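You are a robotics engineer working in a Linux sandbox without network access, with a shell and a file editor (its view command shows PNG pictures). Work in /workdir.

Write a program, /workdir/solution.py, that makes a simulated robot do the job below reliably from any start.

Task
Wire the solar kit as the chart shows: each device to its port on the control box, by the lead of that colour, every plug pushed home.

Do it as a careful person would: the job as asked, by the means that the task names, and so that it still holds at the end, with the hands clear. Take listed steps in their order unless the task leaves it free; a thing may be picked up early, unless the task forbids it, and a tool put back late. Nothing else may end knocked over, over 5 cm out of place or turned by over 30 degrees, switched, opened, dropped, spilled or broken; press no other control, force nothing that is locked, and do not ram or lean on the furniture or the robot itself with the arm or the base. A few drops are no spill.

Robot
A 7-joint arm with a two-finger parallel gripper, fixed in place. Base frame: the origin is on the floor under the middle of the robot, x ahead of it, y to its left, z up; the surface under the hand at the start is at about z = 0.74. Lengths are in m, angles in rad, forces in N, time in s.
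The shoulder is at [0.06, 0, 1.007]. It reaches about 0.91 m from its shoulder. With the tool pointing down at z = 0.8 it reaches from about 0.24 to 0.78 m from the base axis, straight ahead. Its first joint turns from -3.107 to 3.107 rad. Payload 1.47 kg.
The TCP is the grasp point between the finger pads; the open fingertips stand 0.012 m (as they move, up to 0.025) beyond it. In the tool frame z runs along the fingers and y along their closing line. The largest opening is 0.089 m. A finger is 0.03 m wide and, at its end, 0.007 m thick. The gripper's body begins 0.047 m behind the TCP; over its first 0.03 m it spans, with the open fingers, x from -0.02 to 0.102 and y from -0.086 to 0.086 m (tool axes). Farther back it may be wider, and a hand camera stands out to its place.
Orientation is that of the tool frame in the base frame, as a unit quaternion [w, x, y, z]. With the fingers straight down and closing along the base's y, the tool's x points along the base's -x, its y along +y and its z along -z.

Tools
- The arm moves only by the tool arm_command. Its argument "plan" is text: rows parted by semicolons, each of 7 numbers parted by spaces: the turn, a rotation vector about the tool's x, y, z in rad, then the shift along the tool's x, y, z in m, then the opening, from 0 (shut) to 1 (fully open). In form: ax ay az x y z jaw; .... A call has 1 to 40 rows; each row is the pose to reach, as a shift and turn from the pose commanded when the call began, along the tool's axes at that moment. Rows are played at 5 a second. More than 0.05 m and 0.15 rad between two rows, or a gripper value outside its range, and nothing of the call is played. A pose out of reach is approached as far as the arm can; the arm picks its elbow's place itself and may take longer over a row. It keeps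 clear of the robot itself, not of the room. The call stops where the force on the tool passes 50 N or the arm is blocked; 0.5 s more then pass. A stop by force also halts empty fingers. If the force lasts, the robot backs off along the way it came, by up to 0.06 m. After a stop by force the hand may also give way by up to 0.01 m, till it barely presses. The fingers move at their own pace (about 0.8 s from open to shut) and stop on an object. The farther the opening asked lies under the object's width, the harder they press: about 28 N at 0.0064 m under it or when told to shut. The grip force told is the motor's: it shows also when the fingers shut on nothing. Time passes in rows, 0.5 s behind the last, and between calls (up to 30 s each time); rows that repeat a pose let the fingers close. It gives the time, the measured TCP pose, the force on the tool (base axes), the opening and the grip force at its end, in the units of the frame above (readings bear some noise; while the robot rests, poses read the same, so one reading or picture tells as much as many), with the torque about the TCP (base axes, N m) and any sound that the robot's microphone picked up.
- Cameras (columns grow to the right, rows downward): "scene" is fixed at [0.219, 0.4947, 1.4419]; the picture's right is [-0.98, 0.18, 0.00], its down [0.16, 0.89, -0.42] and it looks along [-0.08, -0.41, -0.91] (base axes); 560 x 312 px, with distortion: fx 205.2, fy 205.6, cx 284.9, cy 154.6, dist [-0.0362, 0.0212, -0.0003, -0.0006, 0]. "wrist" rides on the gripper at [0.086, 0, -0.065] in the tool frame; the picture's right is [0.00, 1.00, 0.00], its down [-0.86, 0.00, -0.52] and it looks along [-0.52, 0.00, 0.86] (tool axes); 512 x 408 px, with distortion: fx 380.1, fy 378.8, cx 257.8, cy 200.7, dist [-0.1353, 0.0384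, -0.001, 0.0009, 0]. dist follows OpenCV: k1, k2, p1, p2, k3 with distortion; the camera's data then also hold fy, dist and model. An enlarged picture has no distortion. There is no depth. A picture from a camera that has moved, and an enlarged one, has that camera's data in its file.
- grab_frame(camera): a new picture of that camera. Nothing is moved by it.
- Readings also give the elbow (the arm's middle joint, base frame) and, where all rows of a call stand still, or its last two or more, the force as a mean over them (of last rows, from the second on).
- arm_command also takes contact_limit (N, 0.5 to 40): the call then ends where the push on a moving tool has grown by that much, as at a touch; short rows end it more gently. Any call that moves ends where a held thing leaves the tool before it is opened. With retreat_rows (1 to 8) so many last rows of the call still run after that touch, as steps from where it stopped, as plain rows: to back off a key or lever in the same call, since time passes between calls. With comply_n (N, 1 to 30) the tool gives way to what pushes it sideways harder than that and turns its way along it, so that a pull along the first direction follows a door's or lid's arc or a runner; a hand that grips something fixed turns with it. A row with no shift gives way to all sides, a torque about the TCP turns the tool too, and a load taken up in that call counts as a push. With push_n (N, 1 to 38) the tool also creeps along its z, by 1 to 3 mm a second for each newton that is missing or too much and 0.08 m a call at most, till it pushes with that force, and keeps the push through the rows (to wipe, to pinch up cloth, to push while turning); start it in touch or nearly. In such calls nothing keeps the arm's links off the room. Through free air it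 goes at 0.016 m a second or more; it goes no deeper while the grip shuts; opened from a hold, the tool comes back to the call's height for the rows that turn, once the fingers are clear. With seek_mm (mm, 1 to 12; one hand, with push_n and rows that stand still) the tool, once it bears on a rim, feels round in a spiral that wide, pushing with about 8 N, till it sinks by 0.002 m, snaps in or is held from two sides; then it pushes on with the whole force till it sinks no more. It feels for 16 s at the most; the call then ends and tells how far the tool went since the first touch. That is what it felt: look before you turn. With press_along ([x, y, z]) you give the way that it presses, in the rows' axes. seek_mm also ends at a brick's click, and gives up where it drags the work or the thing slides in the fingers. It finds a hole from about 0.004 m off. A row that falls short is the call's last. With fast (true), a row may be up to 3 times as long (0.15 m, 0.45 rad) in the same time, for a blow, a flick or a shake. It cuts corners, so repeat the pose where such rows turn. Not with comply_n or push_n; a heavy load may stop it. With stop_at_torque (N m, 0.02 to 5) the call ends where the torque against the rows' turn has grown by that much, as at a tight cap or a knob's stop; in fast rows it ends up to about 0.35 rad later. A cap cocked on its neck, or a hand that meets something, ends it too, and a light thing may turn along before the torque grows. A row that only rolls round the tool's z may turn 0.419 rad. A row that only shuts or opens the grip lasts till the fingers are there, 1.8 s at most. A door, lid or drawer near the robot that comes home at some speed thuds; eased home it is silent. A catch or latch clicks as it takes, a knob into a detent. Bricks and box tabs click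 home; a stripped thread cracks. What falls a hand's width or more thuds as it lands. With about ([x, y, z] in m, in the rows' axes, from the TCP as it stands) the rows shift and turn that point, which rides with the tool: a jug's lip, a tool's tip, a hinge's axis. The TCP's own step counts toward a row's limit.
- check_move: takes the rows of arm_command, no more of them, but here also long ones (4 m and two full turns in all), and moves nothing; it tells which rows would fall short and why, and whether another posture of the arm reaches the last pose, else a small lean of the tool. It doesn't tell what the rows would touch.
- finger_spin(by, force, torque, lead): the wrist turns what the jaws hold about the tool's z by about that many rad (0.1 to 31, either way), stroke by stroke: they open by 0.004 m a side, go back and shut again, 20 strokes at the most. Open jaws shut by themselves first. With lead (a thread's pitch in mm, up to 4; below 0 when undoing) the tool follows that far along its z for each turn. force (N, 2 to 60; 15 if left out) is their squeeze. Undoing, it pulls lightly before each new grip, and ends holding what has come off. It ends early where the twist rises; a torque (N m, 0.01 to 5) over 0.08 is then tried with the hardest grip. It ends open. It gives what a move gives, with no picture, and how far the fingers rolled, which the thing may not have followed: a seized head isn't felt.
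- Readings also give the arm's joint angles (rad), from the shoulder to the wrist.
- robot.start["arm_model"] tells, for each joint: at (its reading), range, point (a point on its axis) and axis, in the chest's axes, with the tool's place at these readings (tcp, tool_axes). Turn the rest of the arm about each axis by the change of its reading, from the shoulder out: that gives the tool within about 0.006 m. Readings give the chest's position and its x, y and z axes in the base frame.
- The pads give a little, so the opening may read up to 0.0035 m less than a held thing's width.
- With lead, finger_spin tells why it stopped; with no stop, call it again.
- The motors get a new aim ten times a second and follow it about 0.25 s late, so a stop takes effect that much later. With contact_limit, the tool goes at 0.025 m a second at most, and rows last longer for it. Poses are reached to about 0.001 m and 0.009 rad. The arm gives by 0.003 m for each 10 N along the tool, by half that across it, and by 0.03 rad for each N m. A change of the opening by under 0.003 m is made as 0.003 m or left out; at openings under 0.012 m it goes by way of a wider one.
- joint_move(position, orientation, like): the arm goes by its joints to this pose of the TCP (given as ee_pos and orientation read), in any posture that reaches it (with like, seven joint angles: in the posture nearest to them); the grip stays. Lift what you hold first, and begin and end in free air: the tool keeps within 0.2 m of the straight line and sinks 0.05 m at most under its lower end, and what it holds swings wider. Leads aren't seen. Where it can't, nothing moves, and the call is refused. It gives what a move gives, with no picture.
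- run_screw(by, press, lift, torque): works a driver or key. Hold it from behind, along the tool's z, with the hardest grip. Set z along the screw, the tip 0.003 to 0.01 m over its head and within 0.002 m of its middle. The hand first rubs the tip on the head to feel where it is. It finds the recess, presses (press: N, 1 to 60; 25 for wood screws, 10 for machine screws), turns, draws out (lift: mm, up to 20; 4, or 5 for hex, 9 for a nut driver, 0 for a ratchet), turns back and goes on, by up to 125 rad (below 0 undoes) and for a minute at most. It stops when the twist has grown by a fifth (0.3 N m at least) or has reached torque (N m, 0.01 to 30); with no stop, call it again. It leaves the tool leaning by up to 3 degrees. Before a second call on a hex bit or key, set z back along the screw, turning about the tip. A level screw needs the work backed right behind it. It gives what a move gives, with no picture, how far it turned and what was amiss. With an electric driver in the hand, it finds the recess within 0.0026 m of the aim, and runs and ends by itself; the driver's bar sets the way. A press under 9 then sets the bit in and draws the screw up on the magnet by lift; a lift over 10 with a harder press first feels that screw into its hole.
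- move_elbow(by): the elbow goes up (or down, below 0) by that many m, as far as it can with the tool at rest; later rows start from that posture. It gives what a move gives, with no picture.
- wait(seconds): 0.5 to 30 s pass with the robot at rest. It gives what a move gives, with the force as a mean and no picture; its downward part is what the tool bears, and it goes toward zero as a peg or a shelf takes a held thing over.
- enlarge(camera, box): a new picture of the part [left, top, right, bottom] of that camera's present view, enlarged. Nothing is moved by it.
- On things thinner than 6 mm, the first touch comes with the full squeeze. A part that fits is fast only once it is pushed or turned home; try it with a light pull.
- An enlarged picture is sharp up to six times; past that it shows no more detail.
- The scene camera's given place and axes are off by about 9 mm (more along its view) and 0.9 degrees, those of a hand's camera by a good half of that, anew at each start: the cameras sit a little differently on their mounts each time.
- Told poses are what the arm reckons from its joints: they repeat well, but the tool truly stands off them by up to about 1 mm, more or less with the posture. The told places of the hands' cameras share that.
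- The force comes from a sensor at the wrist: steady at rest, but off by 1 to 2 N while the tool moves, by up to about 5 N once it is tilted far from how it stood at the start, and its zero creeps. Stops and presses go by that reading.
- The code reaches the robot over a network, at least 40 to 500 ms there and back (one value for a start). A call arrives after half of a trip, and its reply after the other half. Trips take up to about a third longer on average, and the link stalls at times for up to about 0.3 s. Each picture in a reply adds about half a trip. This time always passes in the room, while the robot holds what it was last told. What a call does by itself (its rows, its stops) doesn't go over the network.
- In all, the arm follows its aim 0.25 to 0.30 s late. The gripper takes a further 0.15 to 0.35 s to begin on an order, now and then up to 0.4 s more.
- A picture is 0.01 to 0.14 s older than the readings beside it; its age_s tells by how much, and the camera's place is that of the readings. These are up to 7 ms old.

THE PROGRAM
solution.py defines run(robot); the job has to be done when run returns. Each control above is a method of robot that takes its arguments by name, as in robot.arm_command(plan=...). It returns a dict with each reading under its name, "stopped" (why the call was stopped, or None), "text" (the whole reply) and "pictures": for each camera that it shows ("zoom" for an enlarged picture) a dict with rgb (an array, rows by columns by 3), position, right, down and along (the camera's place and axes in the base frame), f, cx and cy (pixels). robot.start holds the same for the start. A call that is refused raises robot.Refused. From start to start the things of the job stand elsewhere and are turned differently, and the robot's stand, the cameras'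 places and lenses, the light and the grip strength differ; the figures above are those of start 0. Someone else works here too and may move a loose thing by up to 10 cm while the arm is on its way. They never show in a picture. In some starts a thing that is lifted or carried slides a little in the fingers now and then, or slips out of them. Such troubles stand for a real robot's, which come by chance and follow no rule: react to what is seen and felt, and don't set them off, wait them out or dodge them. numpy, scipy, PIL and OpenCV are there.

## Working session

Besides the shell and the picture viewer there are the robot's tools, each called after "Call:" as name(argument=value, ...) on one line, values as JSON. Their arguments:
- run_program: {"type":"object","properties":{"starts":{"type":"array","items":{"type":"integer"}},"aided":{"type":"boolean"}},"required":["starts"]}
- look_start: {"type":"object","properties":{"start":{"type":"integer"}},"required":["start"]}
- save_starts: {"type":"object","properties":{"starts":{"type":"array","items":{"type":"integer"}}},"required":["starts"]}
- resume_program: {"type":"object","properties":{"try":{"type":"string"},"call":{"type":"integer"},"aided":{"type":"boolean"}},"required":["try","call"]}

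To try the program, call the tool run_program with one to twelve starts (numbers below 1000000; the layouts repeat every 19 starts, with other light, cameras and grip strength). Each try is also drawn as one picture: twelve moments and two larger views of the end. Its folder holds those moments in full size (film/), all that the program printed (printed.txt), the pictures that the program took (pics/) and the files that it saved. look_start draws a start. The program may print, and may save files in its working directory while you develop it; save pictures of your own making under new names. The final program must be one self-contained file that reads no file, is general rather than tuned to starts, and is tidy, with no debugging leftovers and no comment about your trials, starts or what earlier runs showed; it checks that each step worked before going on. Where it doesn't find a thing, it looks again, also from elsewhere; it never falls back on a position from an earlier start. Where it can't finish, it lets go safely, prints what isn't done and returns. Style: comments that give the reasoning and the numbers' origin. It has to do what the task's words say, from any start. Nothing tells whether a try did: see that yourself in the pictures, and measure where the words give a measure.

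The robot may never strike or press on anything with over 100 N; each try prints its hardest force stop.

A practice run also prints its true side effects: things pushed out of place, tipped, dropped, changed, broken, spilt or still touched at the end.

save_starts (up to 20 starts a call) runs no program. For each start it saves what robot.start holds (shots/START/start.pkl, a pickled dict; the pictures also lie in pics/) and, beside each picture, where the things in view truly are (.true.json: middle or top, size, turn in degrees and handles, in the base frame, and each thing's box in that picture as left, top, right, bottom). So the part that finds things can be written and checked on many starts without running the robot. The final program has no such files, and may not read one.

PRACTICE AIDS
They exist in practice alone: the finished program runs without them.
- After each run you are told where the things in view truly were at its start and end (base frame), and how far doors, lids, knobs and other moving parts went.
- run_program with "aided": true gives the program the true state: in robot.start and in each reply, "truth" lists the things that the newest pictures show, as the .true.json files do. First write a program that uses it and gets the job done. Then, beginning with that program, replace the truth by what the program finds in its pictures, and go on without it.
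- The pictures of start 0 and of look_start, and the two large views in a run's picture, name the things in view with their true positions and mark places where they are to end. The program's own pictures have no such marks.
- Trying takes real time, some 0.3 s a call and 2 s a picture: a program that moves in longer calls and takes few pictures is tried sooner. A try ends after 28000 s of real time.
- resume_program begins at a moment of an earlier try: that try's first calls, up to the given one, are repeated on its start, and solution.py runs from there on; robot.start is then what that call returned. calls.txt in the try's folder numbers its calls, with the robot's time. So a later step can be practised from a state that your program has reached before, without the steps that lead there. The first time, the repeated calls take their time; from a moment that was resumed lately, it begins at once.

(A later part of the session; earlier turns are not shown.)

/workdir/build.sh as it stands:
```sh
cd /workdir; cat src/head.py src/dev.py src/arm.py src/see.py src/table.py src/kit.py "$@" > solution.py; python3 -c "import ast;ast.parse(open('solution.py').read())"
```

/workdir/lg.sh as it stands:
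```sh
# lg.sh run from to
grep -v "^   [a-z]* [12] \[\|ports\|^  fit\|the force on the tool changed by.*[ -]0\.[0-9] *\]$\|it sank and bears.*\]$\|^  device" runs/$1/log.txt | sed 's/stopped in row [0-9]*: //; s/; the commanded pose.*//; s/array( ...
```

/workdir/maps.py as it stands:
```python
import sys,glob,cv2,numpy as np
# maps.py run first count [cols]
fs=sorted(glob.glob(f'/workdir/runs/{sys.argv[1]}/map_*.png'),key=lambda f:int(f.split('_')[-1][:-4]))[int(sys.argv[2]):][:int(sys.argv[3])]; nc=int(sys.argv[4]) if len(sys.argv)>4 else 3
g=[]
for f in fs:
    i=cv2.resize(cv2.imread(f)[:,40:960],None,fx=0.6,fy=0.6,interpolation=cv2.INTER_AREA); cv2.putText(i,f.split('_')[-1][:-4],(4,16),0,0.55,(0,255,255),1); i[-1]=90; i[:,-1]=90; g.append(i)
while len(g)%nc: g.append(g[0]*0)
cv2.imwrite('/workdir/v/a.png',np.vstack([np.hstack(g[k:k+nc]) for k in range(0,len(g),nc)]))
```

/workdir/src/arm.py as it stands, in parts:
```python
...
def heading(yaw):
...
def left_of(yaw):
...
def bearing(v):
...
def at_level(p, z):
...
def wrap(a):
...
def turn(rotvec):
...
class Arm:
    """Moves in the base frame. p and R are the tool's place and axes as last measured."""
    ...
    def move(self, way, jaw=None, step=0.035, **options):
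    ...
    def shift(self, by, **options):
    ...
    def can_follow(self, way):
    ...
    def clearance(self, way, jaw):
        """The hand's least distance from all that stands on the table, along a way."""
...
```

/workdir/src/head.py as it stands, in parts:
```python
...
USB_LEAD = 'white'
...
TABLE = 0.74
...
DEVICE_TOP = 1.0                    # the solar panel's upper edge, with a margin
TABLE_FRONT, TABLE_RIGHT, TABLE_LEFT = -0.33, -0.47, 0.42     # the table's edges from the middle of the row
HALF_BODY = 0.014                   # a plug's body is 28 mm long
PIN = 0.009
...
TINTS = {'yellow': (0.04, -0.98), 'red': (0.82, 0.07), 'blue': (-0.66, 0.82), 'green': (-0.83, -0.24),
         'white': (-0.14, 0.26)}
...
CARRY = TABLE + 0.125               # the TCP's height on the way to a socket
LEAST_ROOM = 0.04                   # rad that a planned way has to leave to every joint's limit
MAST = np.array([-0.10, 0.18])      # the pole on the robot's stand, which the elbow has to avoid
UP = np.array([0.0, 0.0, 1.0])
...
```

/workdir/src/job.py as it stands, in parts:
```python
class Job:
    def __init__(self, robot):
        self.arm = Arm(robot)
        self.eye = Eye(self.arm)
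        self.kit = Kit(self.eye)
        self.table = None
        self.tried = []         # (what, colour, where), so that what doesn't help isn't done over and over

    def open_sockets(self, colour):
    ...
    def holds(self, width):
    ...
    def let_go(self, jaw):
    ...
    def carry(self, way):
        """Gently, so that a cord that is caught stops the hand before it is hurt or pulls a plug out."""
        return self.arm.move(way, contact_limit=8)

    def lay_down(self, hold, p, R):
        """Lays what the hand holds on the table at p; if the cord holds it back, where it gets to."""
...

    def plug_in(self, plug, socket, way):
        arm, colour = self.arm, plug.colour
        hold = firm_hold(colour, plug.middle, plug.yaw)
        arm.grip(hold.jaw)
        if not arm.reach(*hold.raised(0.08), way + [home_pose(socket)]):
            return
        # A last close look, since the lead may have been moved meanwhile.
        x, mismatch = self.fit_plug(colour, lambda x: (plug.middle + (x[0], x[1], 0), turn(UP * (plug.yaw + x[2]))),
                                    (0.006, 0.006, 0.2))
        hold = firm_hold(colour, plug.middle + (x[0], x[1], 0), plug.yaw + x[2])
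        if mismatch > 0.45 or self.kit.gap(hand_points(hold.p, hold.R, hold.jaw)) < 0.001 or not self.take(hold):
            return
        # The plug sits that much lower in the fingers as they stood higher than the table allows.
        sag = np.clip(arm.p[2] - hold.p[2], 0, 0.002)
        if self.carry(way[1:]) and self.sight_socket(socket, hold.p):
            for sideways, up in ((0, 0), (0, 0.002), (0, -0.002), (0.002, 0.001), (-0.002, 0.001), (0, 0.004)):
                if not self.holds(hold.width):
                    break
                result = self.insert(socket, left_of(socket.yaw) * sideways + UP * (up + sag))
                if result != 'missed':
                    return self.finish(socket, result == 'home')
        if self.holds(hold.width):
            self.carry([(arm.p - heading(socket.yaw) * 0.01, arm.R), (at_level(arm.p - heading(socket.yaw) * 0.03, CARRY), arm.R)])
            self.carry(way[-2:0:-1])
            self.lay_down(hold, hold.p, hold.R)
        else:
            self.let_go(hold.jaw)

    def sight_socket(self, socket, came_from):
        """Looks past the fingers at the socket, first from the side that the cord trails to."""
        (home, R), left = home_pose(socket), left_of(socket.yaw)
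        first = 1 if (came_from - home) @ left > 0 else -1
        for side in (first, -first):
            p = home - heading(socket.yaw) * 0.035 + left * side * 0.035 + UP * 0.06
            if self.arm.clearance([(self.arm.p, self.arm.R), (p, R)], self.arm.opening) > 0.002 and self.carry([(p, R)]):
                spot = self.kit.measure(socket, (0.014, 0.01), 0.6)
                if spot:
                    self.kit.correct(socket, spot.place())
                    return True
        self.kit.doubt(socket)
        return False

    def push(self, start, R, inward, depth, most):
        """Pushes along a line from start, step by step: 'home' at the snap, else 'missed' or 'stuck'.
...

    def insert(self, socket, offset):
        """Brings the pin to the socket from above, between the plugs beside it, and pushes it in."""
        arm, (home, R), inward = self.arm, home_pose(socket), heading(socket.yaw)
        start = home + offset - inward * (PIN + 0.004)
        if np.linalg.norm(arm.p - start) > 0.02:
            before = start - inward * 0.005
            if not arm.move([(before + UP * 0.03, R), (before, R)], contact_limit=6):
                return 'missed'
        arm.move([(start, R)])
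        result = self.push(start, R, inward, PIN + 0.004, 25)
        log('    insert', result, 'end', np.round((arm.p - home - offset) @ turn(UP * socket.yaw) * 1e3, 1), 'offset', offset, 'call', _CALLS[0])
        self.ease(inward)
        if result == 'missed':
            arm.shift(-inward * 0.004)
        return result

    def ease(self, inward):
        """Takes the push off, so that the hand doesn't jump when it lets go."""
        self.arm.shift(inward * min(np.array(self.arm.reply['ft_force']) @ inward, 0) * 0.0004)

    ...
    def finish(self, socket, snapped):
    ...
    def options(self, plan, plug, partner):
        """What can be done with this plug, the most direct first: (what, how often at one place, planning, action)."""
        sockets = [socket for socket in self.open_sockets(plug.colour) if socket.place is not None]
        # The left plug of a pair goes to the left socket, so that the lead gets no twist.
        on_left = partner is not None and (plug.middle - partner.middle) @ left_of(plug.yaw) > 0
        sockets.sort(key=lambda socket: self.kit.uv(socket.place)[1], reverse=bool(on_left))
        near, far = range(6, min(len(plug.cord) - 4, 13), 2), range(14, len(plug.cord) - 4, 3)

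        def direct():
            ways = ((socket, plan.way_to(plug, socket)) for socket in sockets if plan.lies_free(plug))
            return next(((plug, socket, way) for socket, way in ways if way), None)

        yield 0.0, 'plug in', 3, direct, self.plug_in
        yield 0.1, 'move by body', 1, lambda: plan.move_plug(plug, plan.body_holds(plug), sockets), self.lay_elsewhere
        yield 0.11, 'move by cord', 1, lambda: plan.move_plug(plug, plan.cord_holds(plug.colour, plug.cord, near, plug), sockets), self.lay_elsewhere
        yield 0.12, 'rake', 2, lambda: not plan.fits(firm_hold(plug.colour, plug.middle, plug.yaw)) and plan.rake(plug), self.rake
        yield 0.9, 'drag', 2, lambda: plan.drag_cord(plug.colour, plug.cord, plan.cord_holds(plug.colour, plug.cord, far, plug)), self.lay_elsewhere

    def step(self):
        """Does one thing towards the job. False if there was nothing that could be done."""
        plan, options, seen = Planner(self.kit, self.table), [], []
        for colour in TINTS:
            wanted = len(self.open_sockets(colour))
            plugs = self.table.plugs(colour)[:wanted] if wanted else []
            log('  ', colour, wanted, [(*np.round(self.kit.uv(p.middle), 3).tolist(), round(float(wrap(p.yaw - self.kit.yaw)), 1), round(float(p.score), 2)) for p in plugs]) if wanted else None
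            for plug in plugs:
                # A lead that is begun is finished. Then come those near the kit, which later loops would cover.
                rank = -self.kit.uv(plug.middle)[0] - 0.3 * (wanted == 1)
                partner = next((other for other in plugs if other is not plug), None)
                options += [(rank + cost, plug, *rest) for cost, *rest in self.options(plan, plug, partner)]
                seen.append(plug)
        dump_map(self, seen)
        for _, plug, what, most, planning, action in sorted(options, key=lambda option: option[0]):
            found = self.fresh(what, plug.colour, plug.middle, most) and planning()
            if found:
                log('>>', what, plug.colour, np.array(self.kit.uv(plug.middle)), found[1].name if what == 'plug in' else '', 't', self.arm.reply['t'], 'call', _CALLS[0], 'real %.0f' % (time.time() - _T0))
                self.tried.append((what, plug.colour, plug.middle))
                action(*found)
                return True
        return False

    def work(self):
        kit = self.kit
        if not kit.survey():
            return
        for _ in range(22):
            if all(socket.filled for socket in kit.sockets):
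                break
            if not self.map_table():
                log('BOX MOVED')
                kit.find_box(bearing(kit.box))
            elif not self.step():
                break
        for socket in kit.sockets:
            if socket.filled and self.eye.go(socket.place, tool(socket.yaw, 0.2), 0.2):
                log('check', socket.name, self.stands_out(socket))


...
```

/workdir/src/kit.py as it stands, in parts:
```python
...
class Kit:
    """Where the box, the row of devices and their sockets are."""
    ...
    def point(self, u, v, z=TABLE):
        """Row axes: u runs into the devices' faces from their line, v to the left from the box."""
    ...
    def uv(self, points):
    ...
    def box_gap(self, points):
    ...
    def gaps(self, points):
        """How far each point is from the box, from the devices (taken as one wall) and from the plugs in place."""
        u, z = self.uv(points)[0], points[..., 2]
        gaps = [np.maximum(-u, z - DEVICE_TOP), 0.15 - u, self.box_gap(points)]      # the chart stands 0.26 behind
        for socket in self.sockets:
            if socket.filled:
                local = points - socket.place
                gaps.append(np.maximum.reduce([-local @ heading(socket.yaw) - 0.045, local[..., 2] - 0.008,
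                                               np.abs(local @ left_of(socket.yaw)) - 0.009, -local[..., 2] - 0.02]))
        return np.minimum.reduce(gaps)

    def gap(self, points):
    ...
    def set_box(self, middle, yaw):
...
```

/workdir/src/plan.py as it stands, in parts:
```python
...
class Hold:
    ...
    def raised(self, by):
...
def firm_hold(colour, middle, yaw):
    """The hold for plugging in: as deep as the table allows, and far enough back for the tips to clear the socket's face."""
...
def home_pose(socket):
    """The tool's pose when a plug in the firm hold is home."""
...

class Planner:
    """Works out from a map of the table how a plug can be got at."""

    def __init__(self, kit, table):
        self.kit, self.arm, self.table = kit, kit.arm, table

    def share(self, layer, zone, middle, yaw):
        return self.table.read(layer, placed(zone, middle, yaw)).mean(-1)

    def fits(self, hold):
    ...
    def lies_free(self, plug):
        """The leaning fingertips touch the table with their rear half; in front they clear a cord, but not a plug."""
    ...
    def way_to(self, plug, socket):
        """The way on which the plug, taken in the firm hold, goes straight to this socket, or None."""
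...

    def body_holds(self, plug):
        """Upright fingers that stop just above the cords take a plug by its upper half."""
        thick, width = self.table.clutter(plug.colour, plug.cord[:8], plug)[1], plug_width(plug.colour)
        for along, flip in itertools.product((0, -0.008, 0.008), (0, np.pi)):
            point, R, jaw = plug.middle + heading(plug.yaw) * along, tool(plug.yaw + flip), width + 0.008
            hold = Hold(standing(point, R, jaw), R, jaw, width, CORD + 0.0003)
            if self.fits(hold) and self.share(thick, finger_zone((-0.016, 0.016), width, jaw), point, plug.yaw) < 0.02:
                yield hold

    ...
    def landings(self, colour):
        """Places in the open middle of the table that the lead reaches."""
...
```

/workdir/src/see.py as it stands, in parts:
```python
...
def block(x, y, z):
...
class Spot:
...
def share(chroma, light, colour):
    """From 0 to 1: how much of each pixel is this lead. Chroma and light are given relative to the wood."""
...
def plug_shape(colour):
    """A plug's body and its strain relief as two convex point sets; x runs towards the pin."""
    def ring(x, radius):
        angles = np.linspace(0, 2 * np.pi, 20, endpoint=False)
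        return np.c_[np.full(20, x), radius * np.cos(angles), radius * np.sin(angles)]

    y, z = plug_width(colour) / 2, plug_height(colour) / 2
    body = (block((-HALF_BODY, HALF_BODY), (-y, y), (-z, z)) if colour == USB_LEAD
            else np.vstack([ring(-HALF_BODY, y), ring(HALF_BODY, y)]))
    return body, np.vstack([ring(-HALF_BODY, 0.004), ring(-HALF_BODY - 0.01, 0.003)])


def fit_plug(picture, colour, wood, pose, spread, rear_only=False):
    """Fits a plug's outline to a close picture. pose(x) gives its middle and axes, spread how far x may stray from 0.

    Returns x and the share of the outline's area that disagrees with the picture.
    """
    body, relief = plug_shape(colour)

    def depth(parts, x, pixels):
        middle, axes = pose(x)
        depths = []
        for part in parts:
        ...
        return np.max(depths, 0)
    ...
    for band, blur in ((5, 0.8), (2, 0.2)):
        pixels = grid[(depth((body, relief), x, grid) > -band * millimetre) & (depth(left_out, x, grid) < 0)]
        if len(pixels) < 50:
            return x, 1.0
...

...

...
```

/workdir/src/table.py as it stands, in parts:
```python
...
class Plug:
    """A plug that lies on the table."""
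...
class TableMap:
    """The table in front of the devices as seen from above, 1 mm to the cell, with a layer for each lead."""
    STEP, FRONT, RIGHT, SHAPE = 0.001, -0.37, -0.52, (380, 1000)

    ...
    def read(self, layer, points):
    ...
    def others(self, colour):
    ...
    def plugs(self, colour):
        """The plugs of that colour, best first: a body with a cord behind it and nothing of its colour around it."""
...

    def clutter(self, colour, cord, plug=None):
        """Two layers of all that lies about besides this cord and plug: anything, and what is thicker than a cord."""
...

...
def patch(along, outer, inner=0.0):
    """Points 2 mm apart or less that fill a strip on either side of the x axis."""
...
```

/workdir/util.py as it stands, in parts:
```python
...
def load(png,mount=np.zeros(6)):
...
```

```bash
cd /workdir && cp -r src src_021 && python3 - <<'E'
import re
def sub(f,a,b):
    s=open(f).read(); assert s.count(a)==1,(f,a,s.count(a)); open(f,'w').write(s.replace(a,b))
sub('src/head.py',"LEAST_ROOM =","HOIST = TABLE + 0.55                # the TCP's height at which a lead held by one plug hangs clear of the table\nLEAST_ROOM =")
sub('src/head.py',"TABLE_FRONT, TABLE_RIGHT","BOX_BAY = 0.125                     # the lamps' feet leave this much room on either side of the row's middle\nTABLE_FRONT, TABLE_RIGHT")
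sub('src/kit.py',"""        u, z = self.uv(points)[0], points[..., 2]
        gaps = [np.maximum(-u, z - DEVICE_TOP), 0.15 - u, self.box_gap(points)]      # the chart stands 0.26 behind
""","""        (u, v), z = self.uv(points), points[..., 2]
        wall = np.maximum(-u, z - DEVICE_TOP)
        lamps = [device.place for device in self.devices[1:3] if device.place is not None]
        if len(lamps) == 2:
            wall = np.maximum(wall, BOX_BAY - np.abs(v - self.uv(np.mean(lamps, 0))[1]))
        gaps = [wall, 0.15 - u, self.box_gap(points)]      # the chart stands 0.26 behind
""")
sub('src/table.py',"0.001, -0.37, -0.52, (380, 1000)","0.001, -0.37, -0.52, (410, 1000)")
sub('src/see.py',"""    return body, np.vstack([ring(-HALF_BODY, 0.004), ring(-HALF_BODY - 0.01, 0.003)])""",
"""    shell = [block((HALF_BODY, HALF_BODY + PIN), (-0.006, 0.006), (-0.0022, 0.0022))] * (colour == USB_LEAD)
    return [body, np.vstack([ring(-HALF_BODY, 0.004), ring(-HALF_BODY - 0.01, 0.003)]), *shell]""")
sub('src/see.py',"    body, relief = plug_shape(colour)\n","    shape = plug_shape(colour)\n")
s=open('src/see.py').read().replace("depth((body, relief), x","depth(shape, x"); open('src/see.py','w').write(s)
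sub('src/table.py',"    def clutter(self","""    def covers(self, plug):
        \"\"\"The colours of the leads that lie across this plug's cord: there they show, and it does not.\"\"\"
        hidden = plug.cord[self.read(self.layers[plug.colour], plug.cord) < 0.3]
        return {colour for colour, layer in self.layers.items() if (self.read(layer, hidden) > 0.6).any()}

    def clutter(self""")
sub('src/plan.py',"    def body_holds(self","""    def hoist_way(self, plug, socket, other):
        \"\"\"(lift, rest): hoists the whole lead clear, then pays it out on the way to the socket. None if it can't be.

        A lead that is drawn straight from under another stays linked with it, and the two then tug at the box.
        Paid out from above, it lies on top of all others, with its free plug at a place of our choosing.
        \"\"\"
        kit, hold, (home, R) = self.kit, firm_hold(plug.colour, plug.middle, plug.yaw), home_pose(socket)
        if not self.fits(hold):
            return None
        before = at_level(home - heading(socket.yaw) * 0.05, CARRY)
        u, v = kit.uv(plug.cord[:40].mean(0))
        middle = kit.point(np.clip(u, -0.2, -0.14), v, TABLE + 0.3)
        top = at_level(middle * min(1, 0.43 / np.hypot(*middle[:2])), HOIST)
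        # The free plug lands on the side of its own socket, so that the lead will make a plain loop.
        places = self.landings(plug.colour)
        span, yaws = np.linalg.norm((places - before)[:, :2], axis=1), bearing(places - before)
        side = np.sign((other.place - socket.place) @ left_of(kit.yaw))
        clutter = np.float32(self.table.others(plug.colour) > 0.4)
        cost = (np.abs(span - 0.35) + 5 * np.maximum(np.abs(span - 0.33) - 0.07, 0) + np.abs(kit.uv(places)[0] + 0.15)
                + 10 * (side * (places - socket.place) @ left_of(kit.yaw) < 0.15)
                + 3 * self.share(clutter, patch((-0.04, 0.025), 0.025)[::3], places, yaws)
                + 2 * self.share(clutter, patch((-0.06, 0.045), 0.045)[::7], places, yaws))
        short = wrap(socket.yaw - plug.yaw)
        for k in spread_out(places, cost, 3):
            if not self.way_to(Plug(plug.colour, at_level(places[k], plug.middle[2]), yaws[k], 0), other):
                continue
            # The cord leaves the plug backwards and hangs 5 cm behind the hand.
            above = at_level(places[k] + heading(socket.yaw) * 0.05 + heading(yaws[k]) * 0.02, HOIST)
            down = [(above, R)] + [(at_level(above + (before - above) * across, CARRY + (HOIST - 0.04 - CARRY) * high), R)
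                                   for across, high in ((0, 1), (0.47, 0.8), (0.83, 0.42), (1, 0))]
            for swing in (short, short - np.sign(short) * 2 * np.pi):
                turned = [turn(UP * swing * t) @ hold.R for t in (0.25, 0.5, 0.75)]
                lift = [(hold.p, hold.R), hold.raised(0.04), (middle, hold.R), (top, turned[0])]
                rest = [(top + (above - top) / 3, turned[1]), (top + (above - top) * 2 / 3, turned[2])] + down
                if (self.arm.clearance(lift + rest, hold.width) > 0.003
                        and self.arm.can_follow([hold.raised(0.08), *lift, *rest, (home, R)])):
                    log('    landing', np.array(kit.uv(places[k])), 'cost %.2f swing %.1f' % (cost[k], swing))
                    return lift, rest
        return None

    def body_holds(self""")
sub('src/plan.py',"class Planner:","""def spread_out(places, cost, count):
    \"\"\"Indices of the cheapest places, 6 cm apart: what the joints refuse at one place they mostly refuse near it too.\"\"\"
    order = np.argsort(cost)
    for _ in range(count):
        if len(order):
            yield order[0]
            order = order[np.linalg.norm(places[order] - places[order[0]], axis=1) > 0.06]


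class Planner:""")
# job
sub('src/job.py',"        self.table = None\n","        self.table = None\n        self.aims = [np.array([0, 0, 0.0008])]      # where plugs went home, from where they were expected to, in socket axes\n")
sub('src/job.py',"def plug_in(self, plug, socket, way):","def plug_in(self, plug, socket, way, rest=()):")
sub('src/job.py',"way + [home_pose(socket)]):","[*way, *rest, home_pose(socket)]):")
s=open('src/job.py').read()
a=s.index("        if self.carry(way[1:]) and self.sight_socket"); b=s.index("    def sight_socket")
s=s[:a]+'''        arrived = self.carry(way[1:])
        if arrived and rest:
            peek(self, 'top')
            arm.move(rest[:3])
            arm.robot.wait(seconds=1.5)
            peek(self, 'above')
            arrived = arm.move(rest[3:])
        if arrived and self.sight_socket(socket, (rest[2] if rest else way[0])[0]):
            for sideways, up in ((0, 0), (0, 0.002), (0, -0.002), (0.002, 0), (-0.002, 0), (0.002, 0.003), (-0.002, 0.003)):
                if not self.holds(hold.width):
                    break
                result = self.insert(socket, np.mean(self.aims, 0) + (0, sideways, up), sag)
                if result != 'missed':
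                    return self.finish(socket, result == 'home')
        if self.holds(hold.width):
            self.carry([(arm.p - heading(socket.yaw) * 0.01, arm.R), (at_level(arm.p - heading(socket.yaw) * 0.03, CARRY), arm.R)])
            self.lay_down(hold, at_level(arm.p - heading(socket.yaw) * 0.03, hold.p[2]), arm.R)
        else:
            self.let_go(hold.jaw)

'''+s[b:]
a=s.index("    def insert(self"); b=s.index("    def ease")
s=s[:a]+'''    def insert(self, socket, aim, sag):
        """Brings the pin to the socket from above, between the plugs beside it, and pushes it in."""
        arm, (home, R), inward, axes = self.arm, home_pose(socket), heading(socket.yaw), turn(UP * socket.yaw)
        home = home + UP * sag
        start = home + axes @ aim - inward * (PIN + 0.006)
        if np.linalg.norm(arm.p - start) > 0.02:
            before = start - inward * 0.003
            if not arm.move([(before + UP * 0.03, R), (before, R)], contact_limit=6):
                return 'missed'
        arm.move([(start, R)])
        result = self.push(start, R, inward, PIN + 0.006, 25)
        log('    insert', result, 'end', np.round((arm.p - home) @ axes * 1e3, 1), 'aim', aim, 'call', _CALLS[0])
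        if result == 'home':
            self.aims.append((arm.p - home) @ axes * (0, 1, 1))
        self.ease(inward)
        if result == 'missed':
            arm.shift(-inward * 0.004)
        return result

'''+s[b:]
a=s.index("        # The left plug of a pair"); b=s.index("        near, far")
s=s[:a]+"        sockets.reverse()       # the device first: from there the free plug lands in the middle of the table\n"+s[b:]
a=s.index("        def direct():"); b=s.index("        yield 0.0")
s=s[:a]+'''        def direct():
            if not plan.lies_free(plug):
                return None
            if len(sockets) == 1:
                way = plan.way_to(plug, sockets[0])
                return way and (plug, sockets[0], way)
            ways = ((socket, plan.hoist_way(plug, socket, other)) for socket, other in itertools.permutations(sockets))
            return next(((plug, socket, *way) for socket, way in ways if way), None)

'''+s[b:]
s=s.replace("plugs = self.table.plugs(colour)[:wanted] if wanted else []","plugs = [plug for plug in self.table.plugs(colour) if self.kit.gap(plug.middle + UP * 0.025) > 0.003][:wanted] if wanted else []")
s=s.replace("""                rank = -self.kit.uv(plug.middle)[0] - 0.3 * (wanted == 1)
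""","""                rank = -self.kit.uv(plug.middle)[0] - 0.6 * (wanted == 1) + 0.3 * covered
""").replace("""            for plug in plugs:
                # A lead""","""            covered = any(self.open_sockets(other) for plug in plugs for other in self.table.covers(plug))
            log('      covered by', [self.table.covers(plug) for plug in plugs]) if covered else None
            for plug in plugs:
                # A lead""")
s=s.replace("return self.arm.move(way, contact_limit=8)","return self.arm.move(way, contact_limit=5)")
open('src/job.py','w').write(s)
open('src/dev.py','a').write('''def peek(job,name):
    pic=job.arm.robot.enlarge(camera='scene',box=[300,60,560,260])['pictures']['zoom']['rgb']; cv2.imwrite('peek_%03d_%s.png'%(_CALLS[0],name),pic[:,:,::-1])
''')
E
cat > t16.py <<'E'
exec(open('util.py').read())
import pickle,sys,time
log=print
class Rb: pass
def restore(f):
    S=pickle.load(open(f,'rb')); r=Rb(); r.start=S['start']; job=Job.__new__(Job); job.arm=Arm(r); job.arm.q=S['q']
    e=Rb(); e.arm=job.arm; job.eye=e; k=job.kit=Kit(e); k.origin,k.yaw=S['origin'],S['yaw']; k.set_box(S['box'],S['box_yaw']); job.arm.gap=k.gap
    for s,(p,y,f) in zip(k.sockets,S['sockets']): s.place,s.yaw,s.filled=p,y,f
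    M=job.table=TableMap(k.origin,k.yaw,k.is_open); job.tried=S['tried']
    for c,v in S['layers'].items(): a=cv2.imdecode(v,0)/np.float32(255); M.layers[c][:len(a)]=a
    return job
if __name__=='__main__':
  for f in sys.argv[1:]:
    job=restore(f); plan=Planner(job.kit,job.table); print(f)
    for c in TINTS:
        ss=job.open_sockets(c)[::-1]
        for p in job.table.plugs(c)[:len(ss)]:
            t=time.time(); print(c,np.round(job.kit.uv(p.middle),2),job.table.covers(p),'free',plan.lies_free(p),end=' ')
            w=plan.hoist_way(p,*ss); print('  NONE' if not w else '',end=''); print('%.1f'%(time.time()-t)) if not w else None
E
python3 t16.py runs/021_start1/state_032.pkl runs/021_start9/state_034.pkl $(ls runs/021_start12/state* | head -1) $(ls runs/021_start4/state* | head -1)
```

```text
runs/021_start1/state_032.pkl
yellow [-0.17 -0.05] {'green'} free True     landing [-0.15 -0.05] cost 0.00 swing 2.1
yellow [-0.13 -0.07] {'green'} free True     landing [-0.15 -0.05] cost 0.00 swing 2.1
red [-0.26 -0.16] set() free True     landing [-0.15 -0.17] cost 0.00 swing 4.1
red [-0.22 -0.13] {'white'} free True     landing [-0.15 -0.17] cost 0.00 swing 4.2
blue [-0.26  0.09] set() free True     landing [-0.15  0.18] cost 0.00 swing 1.7
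blue [-0.22  0.09] set() free True     landing [-0.15  0.18] cost 0.00 swing 1.7
green [-0.1  0.1] set() free False     landing [-0.15  0.09] cost 0.07 swing 2.1
green [-0.05  0.08] set() free False   NONE0.0
white [-0.03 -0.19] set() free True   NONE0.0
white [-0.07 -0.17] {'red'} free True     landing [-0.15 -0.14] cost 0.07 swing -1.1
runs/021_start9/state_034.pkl
yellow [-0.15 -0.04] set() free True     landing [-0.15 -0.07] cost 0.01 swing 1.4
yellow [-0.19 -0.04] set() free True     landing [-0.15 -0.07] cost 0.01 swing 1.4
red [-0.28 -0.11] set() free True     landing [-0.15 -0.18] cost 0.00 swing -1.6
red [-0.23 -0.11] set() free True     landing [-0.15 -0.18] cost 0.00 swing -1.6
blue [-0.24  0.07] set() free True     landing [-0.11  0.17] cost 0.08 swing 1.7
green [-0.1  0. ] set() free True   NONE1.0
green [-0.06 -0.02] set() free True   NONE0.4
white [-0.07 -0.16] set() free True     landing [-0.15 -0.1 ] cost 0.02 swing -1.2
white [-0.03 -0.17] set() free True   NONE0.0
runs/021_start12/state_034.pkl
yellow [-0.13 -0.07] {'blue'} free True     landing [-0.15  0.01] cost 0.06 swing 1.0
yellow [-0.09 -0.05] {'blue'} free True     landing [-0.15 -0.05] cost 0.00 swing 1.0
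red [-0.24 -0.11] set() free True   NONE1.1
red [-0.28 -0.09] set() free True   NONE1.1
blue [-0.22  0.1 ] set() free True   NONE1.2
blue [-0.26  0.12] set() free False   NONE0.9
green [-0.05  0.15] set() free True   NONE0.0
green [-0.01  0.15] set() free True   NONE0.0
white [-0.13 -0.17] set() free True     landing [-0.19 -0.08] cost 0.05 swing -1.9
white [-0.08 -0.16] set() free True     landing [-0.19 -0.08] cost 0.05 swing -1.8
runs/021_start4/state_030.pkl
yellow [-0.18  0.06] {'blue'} free False     landing [-0.15 -0.06] cost 0.00 swing 1.1
yellow [-0.14  0.08] {'green', 'blue'} free False     landing [-0.15 -0.06] cost 0.00 swing 1.1
red [-0.22 -0.14] set() free True   NONE1.1
red [-0.18 -0.17] set() free True   NONE1.0
blue [-0.27  0.04] set() free True     landing [-0.25  0.07] cost 0.15 swing 1.4
blue [-0.23  0.03] {'yellow'} free True     landing [-0.25  0.07] cost 0.15 swing 1.4
green [-0.14  0.03] set() free True     landing [-0.15  0.  ] cost 0.05 swing 0.9
green [-0.09  0.01] set() free True     landing [-0.15  0.  ] cost 0.05 swing 1.2
white [-0.07 -0.24] set() free True     landing [-0.15 -0.08] cost 0.00 swing -0.9
white [-0.1  -0.21] set() free True     landing [-0.15 -0.08] cost 0.00 swing -0.9
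```

```bash
cd /workdir && sed -i 's/for _ in range(22):/for _ in range(14):/' src/job.py && sh build.sh src/plan.py src/job.py && python3 -c "import ast;ast.parse(open('solution.py').read())"
```

```text
(no output)
```

Call:
run_program(starts=[1,9,0], aided=true)

```text
start 1: the program ran to its end; ended at 1018 s after 580 calls; force stops 0; side effects: none; picture: runs/022_start1/film.png
truly, at the start (base frame, m): yellow lead middle [0.474, 0.184, 0.742]; yellow plug middle [0.387, 0.075, 0.746], turned 151.0 degrees; yellow plug middle [0.426, 0.053, 0.746], turned 151.0 degrees; red lead middle [0.383, -0.136, 0.743]; red plug middle [0.296, -0.029, 0.746], turned 37.0 degrees; red plug middle [0.332, -0.006, 0.746], turned 30.0 degrees; blue lead middle [0.331, 0.355, 0.742]; blue plug middle [0.295, 0.22, 0.746], turned 174.0 degrees; blue plug middle [0.34, 0.216, 0.746], turned 174.0 degrees; green lead middle [0.523, 0.344, 0.761]; green plug middle [0.46, 0.228, 0.746], turned 152.0 degrees; green plug middle [0.502, 0.209, 0.746], turned 154.0 degrees; white lead middle [0.445, -0.18, 0.743]; white plug middle [0.479, -0.045, 0.745], turned -24.0 degrees; white plug middle [0.52, -0.064, 0.745], turned -23.0 degrees; control box middle [0.605, 0.129, 0.793], turned -85.0 degrees
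truly, at the end (base frame, m): yellow lead middle [0.356, 0.353, 0.747]; yellow plug middle [0.317, 0.152, 0.747], turned 177.0 degrees; yellow plug middle [0.533, 0.418, 0.778], turned -84.0 degrees; red lead middle [0.414, 0.22, 0.76]; red plug middle [0.539, 0.159, 0.779], turned 94.0 degrees; red plug middle [0.541, 0.3, 0.776], turned -90.0 degrees; blue lead middle [0.414, 0.068, 0.759]; blue plug middle [0.547, 0.121, 0.775], turned 96.0 degrees; blue plug middle [0.535, -0.037, 0.777], turned -96.0 degrees; green lead middle [0.42, -0.037, 0.757]; green plug middle [0.54, -0.15, 0.776], turned -91.0 degrees; green plug middle [0.552, 0.083, 0.776], turned -84.0 degrees; white lead middle [0.441, -0.117, 0.755]; white plug middle [0.54, -0.278, 0.776], turned -94.0 degrees; white plug middle [0.551, 0.043, 0.776], turned 102.0 degrees; control box middle [0.617, 0.129, 0.793], turned -84.0 degrees

start 9: the program ran to its end; ended at 937 s after 494 calls; force stops 0; side effects: none; picture: runs/022_start9/film.png
truly, at the start (base frame, m): yellow lead middle [0.375, 0.085, 0.746]; yellow plug middle [0.364, -0.054, 0.746], turned -174.0 degrees; yellow plug middle [0.408, -0.05, 0.746], turned -174.0 degrees; red lead middle [0.308, -0.259, 0.742]; red plug middle [0.277, -0.123, 0.746], turned 3.0 degrees; red plug middle [0.322, -0.12, 0.746], turned 3.0 degrees; blue lead middle [0.358, 0.191, 0.742]; blue plug middle [0.313, 0.06, 0.746], turned 170.0 degrees; blue plug middle [0.357, 0.052, 0.746], turned 170.0 degrees; green lead middle [0.513, 0.111, 0.742]; green plug middle [0.456, -0.011, 0.746], turned 156.0 degrees; green plug middle [0.497, -0.03, 0.746], turned 156.0 degrees; white lead middle [0.466, -0.308, 0.742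]; white plug middle [0.481, -0.169, 0.745], turned -16.0 degrees; white plug middle [0.524, -0.182, 0.745], turned -16.0 degrees; control box middle [0.64, -0.029, 0.793], turned -100.0 degrees
truly, at the end (base frame, m): yellow lead middle [0.436, 0.157, 0.763]; yellow plug middle [0.583, 0.054, 0.776], turned 80.0 degrees; yellow plug middle [0.539, 0.27, 0.776], turned -90.0 degrees; red lead middle [0.453, 0.051, 0.767]; red plug middle [0.578, 0.016, 0.776], turned -97.0 degrees; red plug middle [0.54, 0.15, 0.776], turned -90.0 degrees; blue lead middle [0.432, -0.084, 0.757]; blue plug middle [0.573, -0.022, 0.776], turned 82.0 degrees; blue plug middle [0.541, -0.19, 0.776], turned -90.0 degrees; green lead middle [0.481, 0.054, 0.756]; green plug middle [0.4, -0.071, 0.747], turned 158.0 degrees; green plug middle [0.437, -0.007, 0.749], turned 121.0 degrees; white lead middle [0.452, -0.258, 0.754]; white plug middle [0.54, -0.429, 0.776], turned -91.0 degrees; white plug middle [0.559, -0.098, 0.774], turned 86.0 degrees; control box middle [0.643, -0.031, 0.793], turned -97.0 degrees

start 0: the program ran to its end; ended at 864 s after 489 calls; force stops 0; side effects: none; picture: runs/022_start0/film.png
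truly, at the start (base frame, m): yellow lead middle [0.465, 0.361, 0.742]; yellow plug middle [0.433, 0.226, 0.747], turned 176.0 degrees; yellow plug middle [0.477, 0.222, 0.747], turned 176.0 degrees; red lead middle [0.416, -0.225, 0.743]; red plug middle [0.327, -0.114, 0.747], turned 29.0 degrees; red plug middle [0.368, -0.096, 0.747], turned 32.0 degrees; blue lead middle [0.269, 0.205, 0.742]; blue plug middle [0.293, 0.068, 0.746], turned -161.0 degrees; blue plug middle [0.335, 0.083, 0.746], turned -161.0 degrees; green lead middle [0.491, 0.258, 0.743]; green plug middle [0.411, 0.145, 0.746], turned -168.0 degrees; green plug middle [0.455, 0.155, 0.746], turned -168.0 degrees; white lead middle [0.373, -0.1, 0.743]; white plug middle [0.385, 0.038, 0.745], turned -14.0 degrees; white plug middle [0.429, 0.027, 0.745], turned -14.0 degrees; control box middle [0.613, 0.119, 0.793], turned -99.0 degrees
truly, at the end (base frame, m): yellow lead middle [0.423, 0.316, 0.752]; yellow plug middle [0.557, 0.205, 0.776], turned -100.0 degrees; yellow plug middle [0.539, 0.42, 0.776], turned -89.0 degrees; red lead middle [0.413, 0.236, 0.757]; red plug middle [0.551, 0.168, 0.775], turned 83.0 degrees; red plug middle [0.54, 0.3, 0.776], turned 90.0 degrees; blue lead middle [0.452, 0.089, 0.756]; blue plug middle [0.544, 0.13, 0.776], turned 78.0 degrees; blue plug middle [0.54, -0.04, 0.776], turned -90.0 degrees; green lead middle [0.498, 0.022, 0.766]; green plug middle [0.538, 0.093, 0.776], turned 79.0 degrees; green plug middle [0.54, -0.15, 0.776], turned -91.0 degrees; white lead middle [0.466, -0.098, 0.753]; white plug middle [0.54, -0.279, 0.776], turned -94.0 degrees; white plug middle [0.532, 0.055, 0.776], turned 80.0 degrees; control box middle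 [0.613, 0.119, 0.793], turned -99.0 degrees
```

```bash
cd /workdir; for s in 0 1 9; do python3 sm.py 022_start$s; done; python3 maps.py 022_start0 0 15 3
```

```text
== 022_start0
32 IN b(-22,-5)tube: home F20
77 IN b(-22,12)LAMP 2: home F8
114 IN g(-14,2)fan: STOP(force) STOP(force) STOP(force)
134 IN y(-8,9)panel: home F15
178 IN y(-23,-3)SOLAR: home F10
216 body g(-10,5): STOP(stopped in row 4: the held thing left the to)
233 cord g(-10,4):
251 IN g(-15,8)fan: home F8
289 IN g(-21,5)FAN: home F11
328 IN w(-17,-9)radio: home F15
370 IN w(-25,-8)USB: home F14
407 IN r(-13,-1)round: home F16
451 IN r(-19,-10)LAMP 1: home F9 | check USB port -0.003317174919
END [] real 1430
TIMES {'joint_move': (76, 96), 'grab_frame': (40, 21), 'arm_command': (261, 516), 'enlarge': (53, 28), 'arm_command+cl': (54, 715), 'wait': (5, 19)}
== 022_start1
32 rake g(-5,8):
49 IN b(-22,9)tube: stuck F26
92 IN b(-17,16)LAMP 2: home F10
128 IN y(-13,-7)panel: STOP(force)
148 IN w(-8,-17)radio: home F11
191 body w(-12,1): STOP(force) low15.3
206 cord w(-12,0): op2.8
228 IN w(-9,-6)USB: stuck F20
274 IN g(-11,11)fan: home F10
311 IN g(-17,6)FAN: home F16
353 IN r(-23,-12)round: home F11
394 IN r(-9,-18)LAMP 1: missed F9 stuck F19
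446 body y(-19,-8): STOP(force) low14.2
461 IN y(-21,-4)panel: missed F10 missed F7 missed F10 missed F7 missed F9 missed F8 stuck F25 | check LAMP 1 port -0.005919780 | check LAMP 2 port -0.007507592 | check FAN port -0.009470380333 | check USB port -0.007164069369
END ['SOLAR port'] real 1612
TIMES {'joint_move': (92, 143), 'grab_frame': (43, 24), 'arm_command': (341, 652), 'enlarge': (50, 29), 'arm_command+cl': (49, 708), 'wait': (5, 24)}
== 022_start9
 REF
34 IN w(-7,-16)radio: home F12
81 IN w(-16,-12)USB: stuck F17
124 IN y(-15,-4)panel: home F8
166 IN y(-16,-3)SOLAR: home F11
201 body g(-6,-2):
224 body g(-8,-5):
247 IN b(-20,6)tube: home F25
293 IN b(-14,19)LAMP 2: missed F10 home F11
339 body g(-11,-7): STOP(force)
362 body g(-13,-7): low8.9
379 body g(-13,-4): low9.0
396 IN r(-23,-11)round: home F12
437 IN r(-22,-17)LAMP 1: home F8
472 drag g(-13,-7): | check LAMP 2 port -0.001685842
END ['FAN port', 'desk fan'] real 1279
TIMES {'joint_move': (99, 168), 'grab_frame': (43, 23), 'arm_command': (255, 444), 'enlarge': (43, 21), 'arm_command+cl': (50, 560), 'wait': (4, 15)}
```

View /workdir/v/a.png

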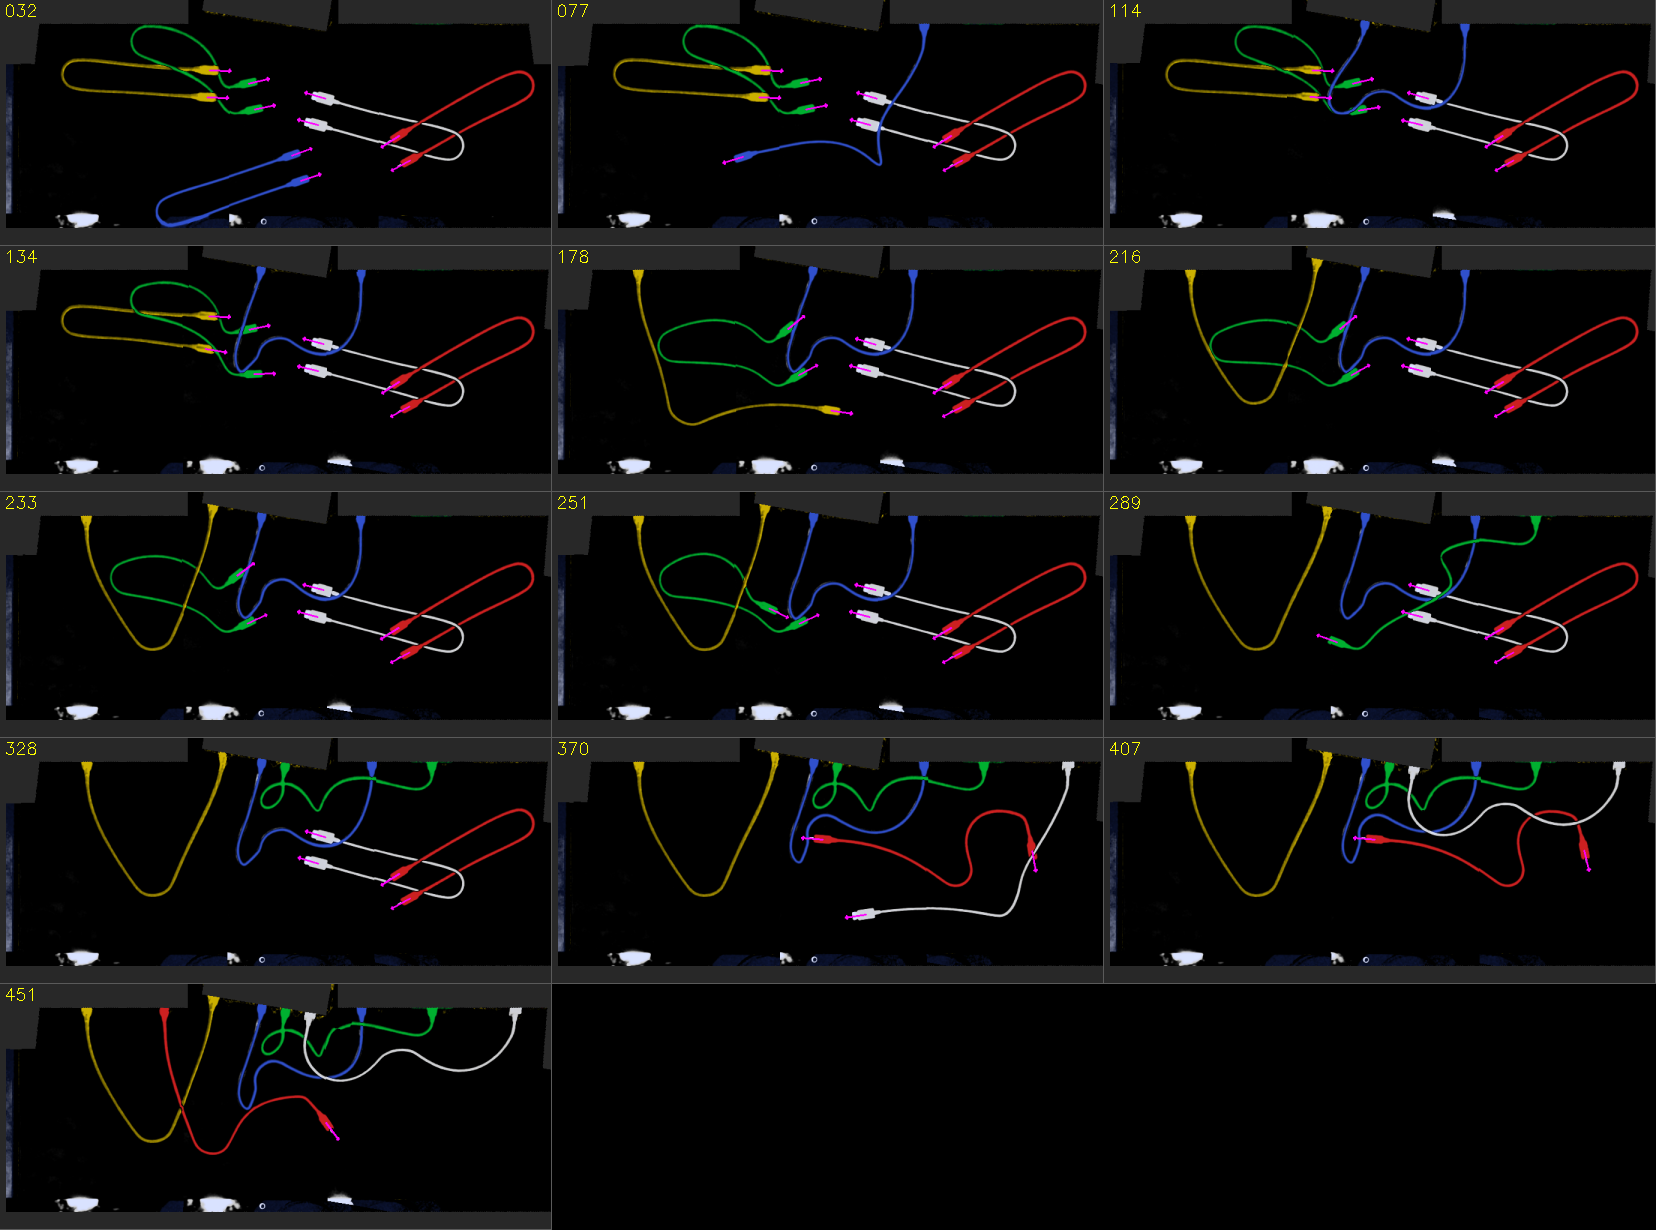

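```bash
cd /workdir && sh lg.sh 022_start1 | awk '/call 49 /,/call 92 /' | cut -c1-110; sh lg.sh 022_start1 | awk '/call 128 /,/call 148 /' | cut -c1-130;  sh lg.sh 022_start1 | awk '/call 228 /,/call 274 /' | cut -c1-110; sh lg.sh 022_start0 | awk '/call 114 /,/call 134 /' | cut -c1-130; grep -h "insert\|landing" runs/022_start0/log.txt | cut -c1-70 | grep -v landing
```

```text
>> plug in blue [-0.2164 0.0908] tube lamp t 90.7 call 49 real 77
 fit [-0.0011 0.0008 -0.0032] mismatch 0.06 call 52
 lowered -0.0000 [-0.3 0.3 0.7]
 opening 0.0129
 measure tube lamp [('0.88', 'pale', [-0.0003, 0.0006, 0. ]))]
 [-0.3 0.1 0.6] [0. 0. 0.]
 [ 1.5 0.1 -0.5] [0.1 0.2 0.2]
 [ 3. -0.6 -0. ] [-2.9 0.3 -0.1]
 [ 3.2 0.1 -0.6] [-5.2 -0.9 -0.5]
 [ 3.7 0. -0.8] [-8. -1.1 -1. ]
 [ 3.9 0.2 -1. ] [-11.5 -0.2 -1.9]
 [ 4. 0.3 -1.1] [-14.8 -0.5 -2.7]
 [ 4.1 0.6 -0.7] [-17.1 -0.3 -3.4]
 [ 4.8 0.5 -0.8] [-20.1 0.1 -3.2]
 [ 5.3 0.2 -1.1] [-21.9 0.4 -4.7]
 [9.7 0.5 1.8] [-17.9 0.5 -2.6]
 [10. 0.7 2.4] [-21.2 -0.1 1.8]
 [11.3 0.4 1. ] [-25.6 0.4 4.7]
 insert stuck end [-3.7 0.2 -0.4] aim [0. 0. 0.0008] call 79
 fit [ 0.0024 -0.0003] mismatch 0.03 call 83
 covered by [{'green'}, {'green'}]
 covered by [{'white'}, set()]
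 covered by [{'red'}, set()]
>> plug in blue [-0.1744 0.1615] LAMP 2 port t 172.4 call 92 real 198
>> plug in yellow [-0.128 -0.0701] solar panel t 239.1 call 128 real 283
 fit [-0.0011 0.0013 -0.008 ] mismatch 0.04 call 131
 lowered 0.0005 [ 0.2 -0.2 0.1]
 opening 0.0129
 stop: the force on the tool changed by as much as was aske [-0.0002 0.0006 0.0027] [ 0.1 -0.2 1.8]
 covered by [{'blue', 'green'}, {'blue', 'green'}]
 covered by [set(), {'white'}]
 landing [-0.09 -0.05] cost 0.07 swing -1.1
>> plug in white [-0.075 -0.1714] radio t 289.8 call 148 real 384
>> plug in white [-0.0871 -0.0559] USB port t 447.7 call 228 real 608
 fit [-0.0026 -0.0024 -0.0005] mismatch 0.20 call 233
 lowered 0.0006 [-0.3 0.1 0.7]
 opening 0.0171
 measure USB port [('0.85', None, [-0.0004, -0.0007, 0. ]))]
 [ 1. -0.2 -0.6] [0. 0. 0.]
 [1.8 0.5 0.3] [-0.1 0.2 0.2]
 [ 4. 0.4 -0. ] [-0.4 0.3 -0.3]
 [ 5. -0.3 0.1] [-2.6 0.5 0.9]
 [ 5.5 -0.2 0.1] [-5. 0.6 2.5]
 [ 6.4 -0.5 -0.8] [-8.7 0.7 3.8]
 [ 7. 0.1 -0.6] [-9.8 0.3 1.8]
 [ 7.5 -0. -1.2] [-11.6 0.5 1. ]
 [ 7.8 -0.3 -1. ] [-12.7 1.1 -0.8]
 [ 8.7 -0.6 -0.9] [-12.3 -0.8 -4.9]
 [10.2 -1.1 -0.8] [-13.5 -1.5 -3.3]
 [11.8 -1.7 -0.4] [-13.6 -4. -4.7]
 [13.3 -2. -0.1] [-13.7 -6.3 -4.2]
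 [14.6 -1.5 0.5] [-14. -7.7 -3.9]
 [15. -1.4 0.7] [-17. -9.3 -1.2]
 [16.7 -1.2 0.7] [-19.2 -9.5 1.4]
 [18.4 -0.8 0.7] [-20. -11.2 1.9]
 insert stuck end [ 3.7 -2.5 0.9] aim [0. 0.0001 0.001 ] call 259
 fit [-0.0099 -0.0024] mismatch 0.09 call 263
 covered by [{'blue', 'green'}, {'green'}]
 landing [-0.18 0.08] cost 0.06 swing 1.9
>> plug in green [-0.1093 0.1071] desk fan t 521.5 call 274 real 710
>> plug in green [-0.1441 0.0152] desk fan t 194.4 call 114 real 249
 fit [ 0.0008 0.0023 -0.0048] mismatch 0.41 call 117
 lowered 0.0006 [-0.1 -0.3 0.8]
 opening 0.0128
 stop: the force on the tool changed by as much as was aske [ 0.0318 -0.051 -0.5208] [-0.2 -0.8 0. ]
 stop: the force on the tool changed by as much as was aske [ 0.0072 -0.0018 -0.0321] [ 2.9 -1.1 -1.4]
 stop: the force on the tool changed by as much as was aske [ 0.0276 -0. 0.0521] [ 5.1 -1.9 -2.1]
 covered by [{'green'}, set()]
 covered by [{'white'}, set()]
 covered by [set(), {'white'}]
 covered by [{'red'}, {'red', 'blue'}]
 landing [-0.21 -0.04] cost 0.09 swing 1.6
>> plug in yellow [-0.0772 0.0918] solar panel t 229.6 call 134 real 339
    insert home end [1.4 0.  1.2] aim [0.     0.     0.0008] call 64
    insert home end [0.3 0.9 0.8] aim [0.    0.    0.001] call 101
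    insert home end [-0.5  0.2  0.6] aim [0.     0.0003 0.0009] call 1
    insert home end [0.8 0.4 0.9] aim [0.     0.0003 0.0008] call 203
    insert home end [-1.6  0.6  0.6] aim [0.     0.0003 0.0009] call 2
    insert home end [0.1 1.1 0.9] aim [0.     0.0003 0.0008] call 315
    insert home end [0.2 0.4 1.3] aim [0.     0.0004 0.0008] call 359
    insert home end [0.8 0.4 0.5] aim [0.     0.0004 0.0009] call 394
    insert home end [0.6 0.3 1.2] aim [0.     0.0004 0.0008] call 440
    insert home end [ 1.4 -0.1 -0.5] aim [0.     0.0004 0.0009] call 4
```

```bash
cd /workdir && python3 maps.py 022_start1 0 15 3; cp v/a.png v/b.png; python3 maps.py 022_start9 0 15 3
```

```text
(no output)
```

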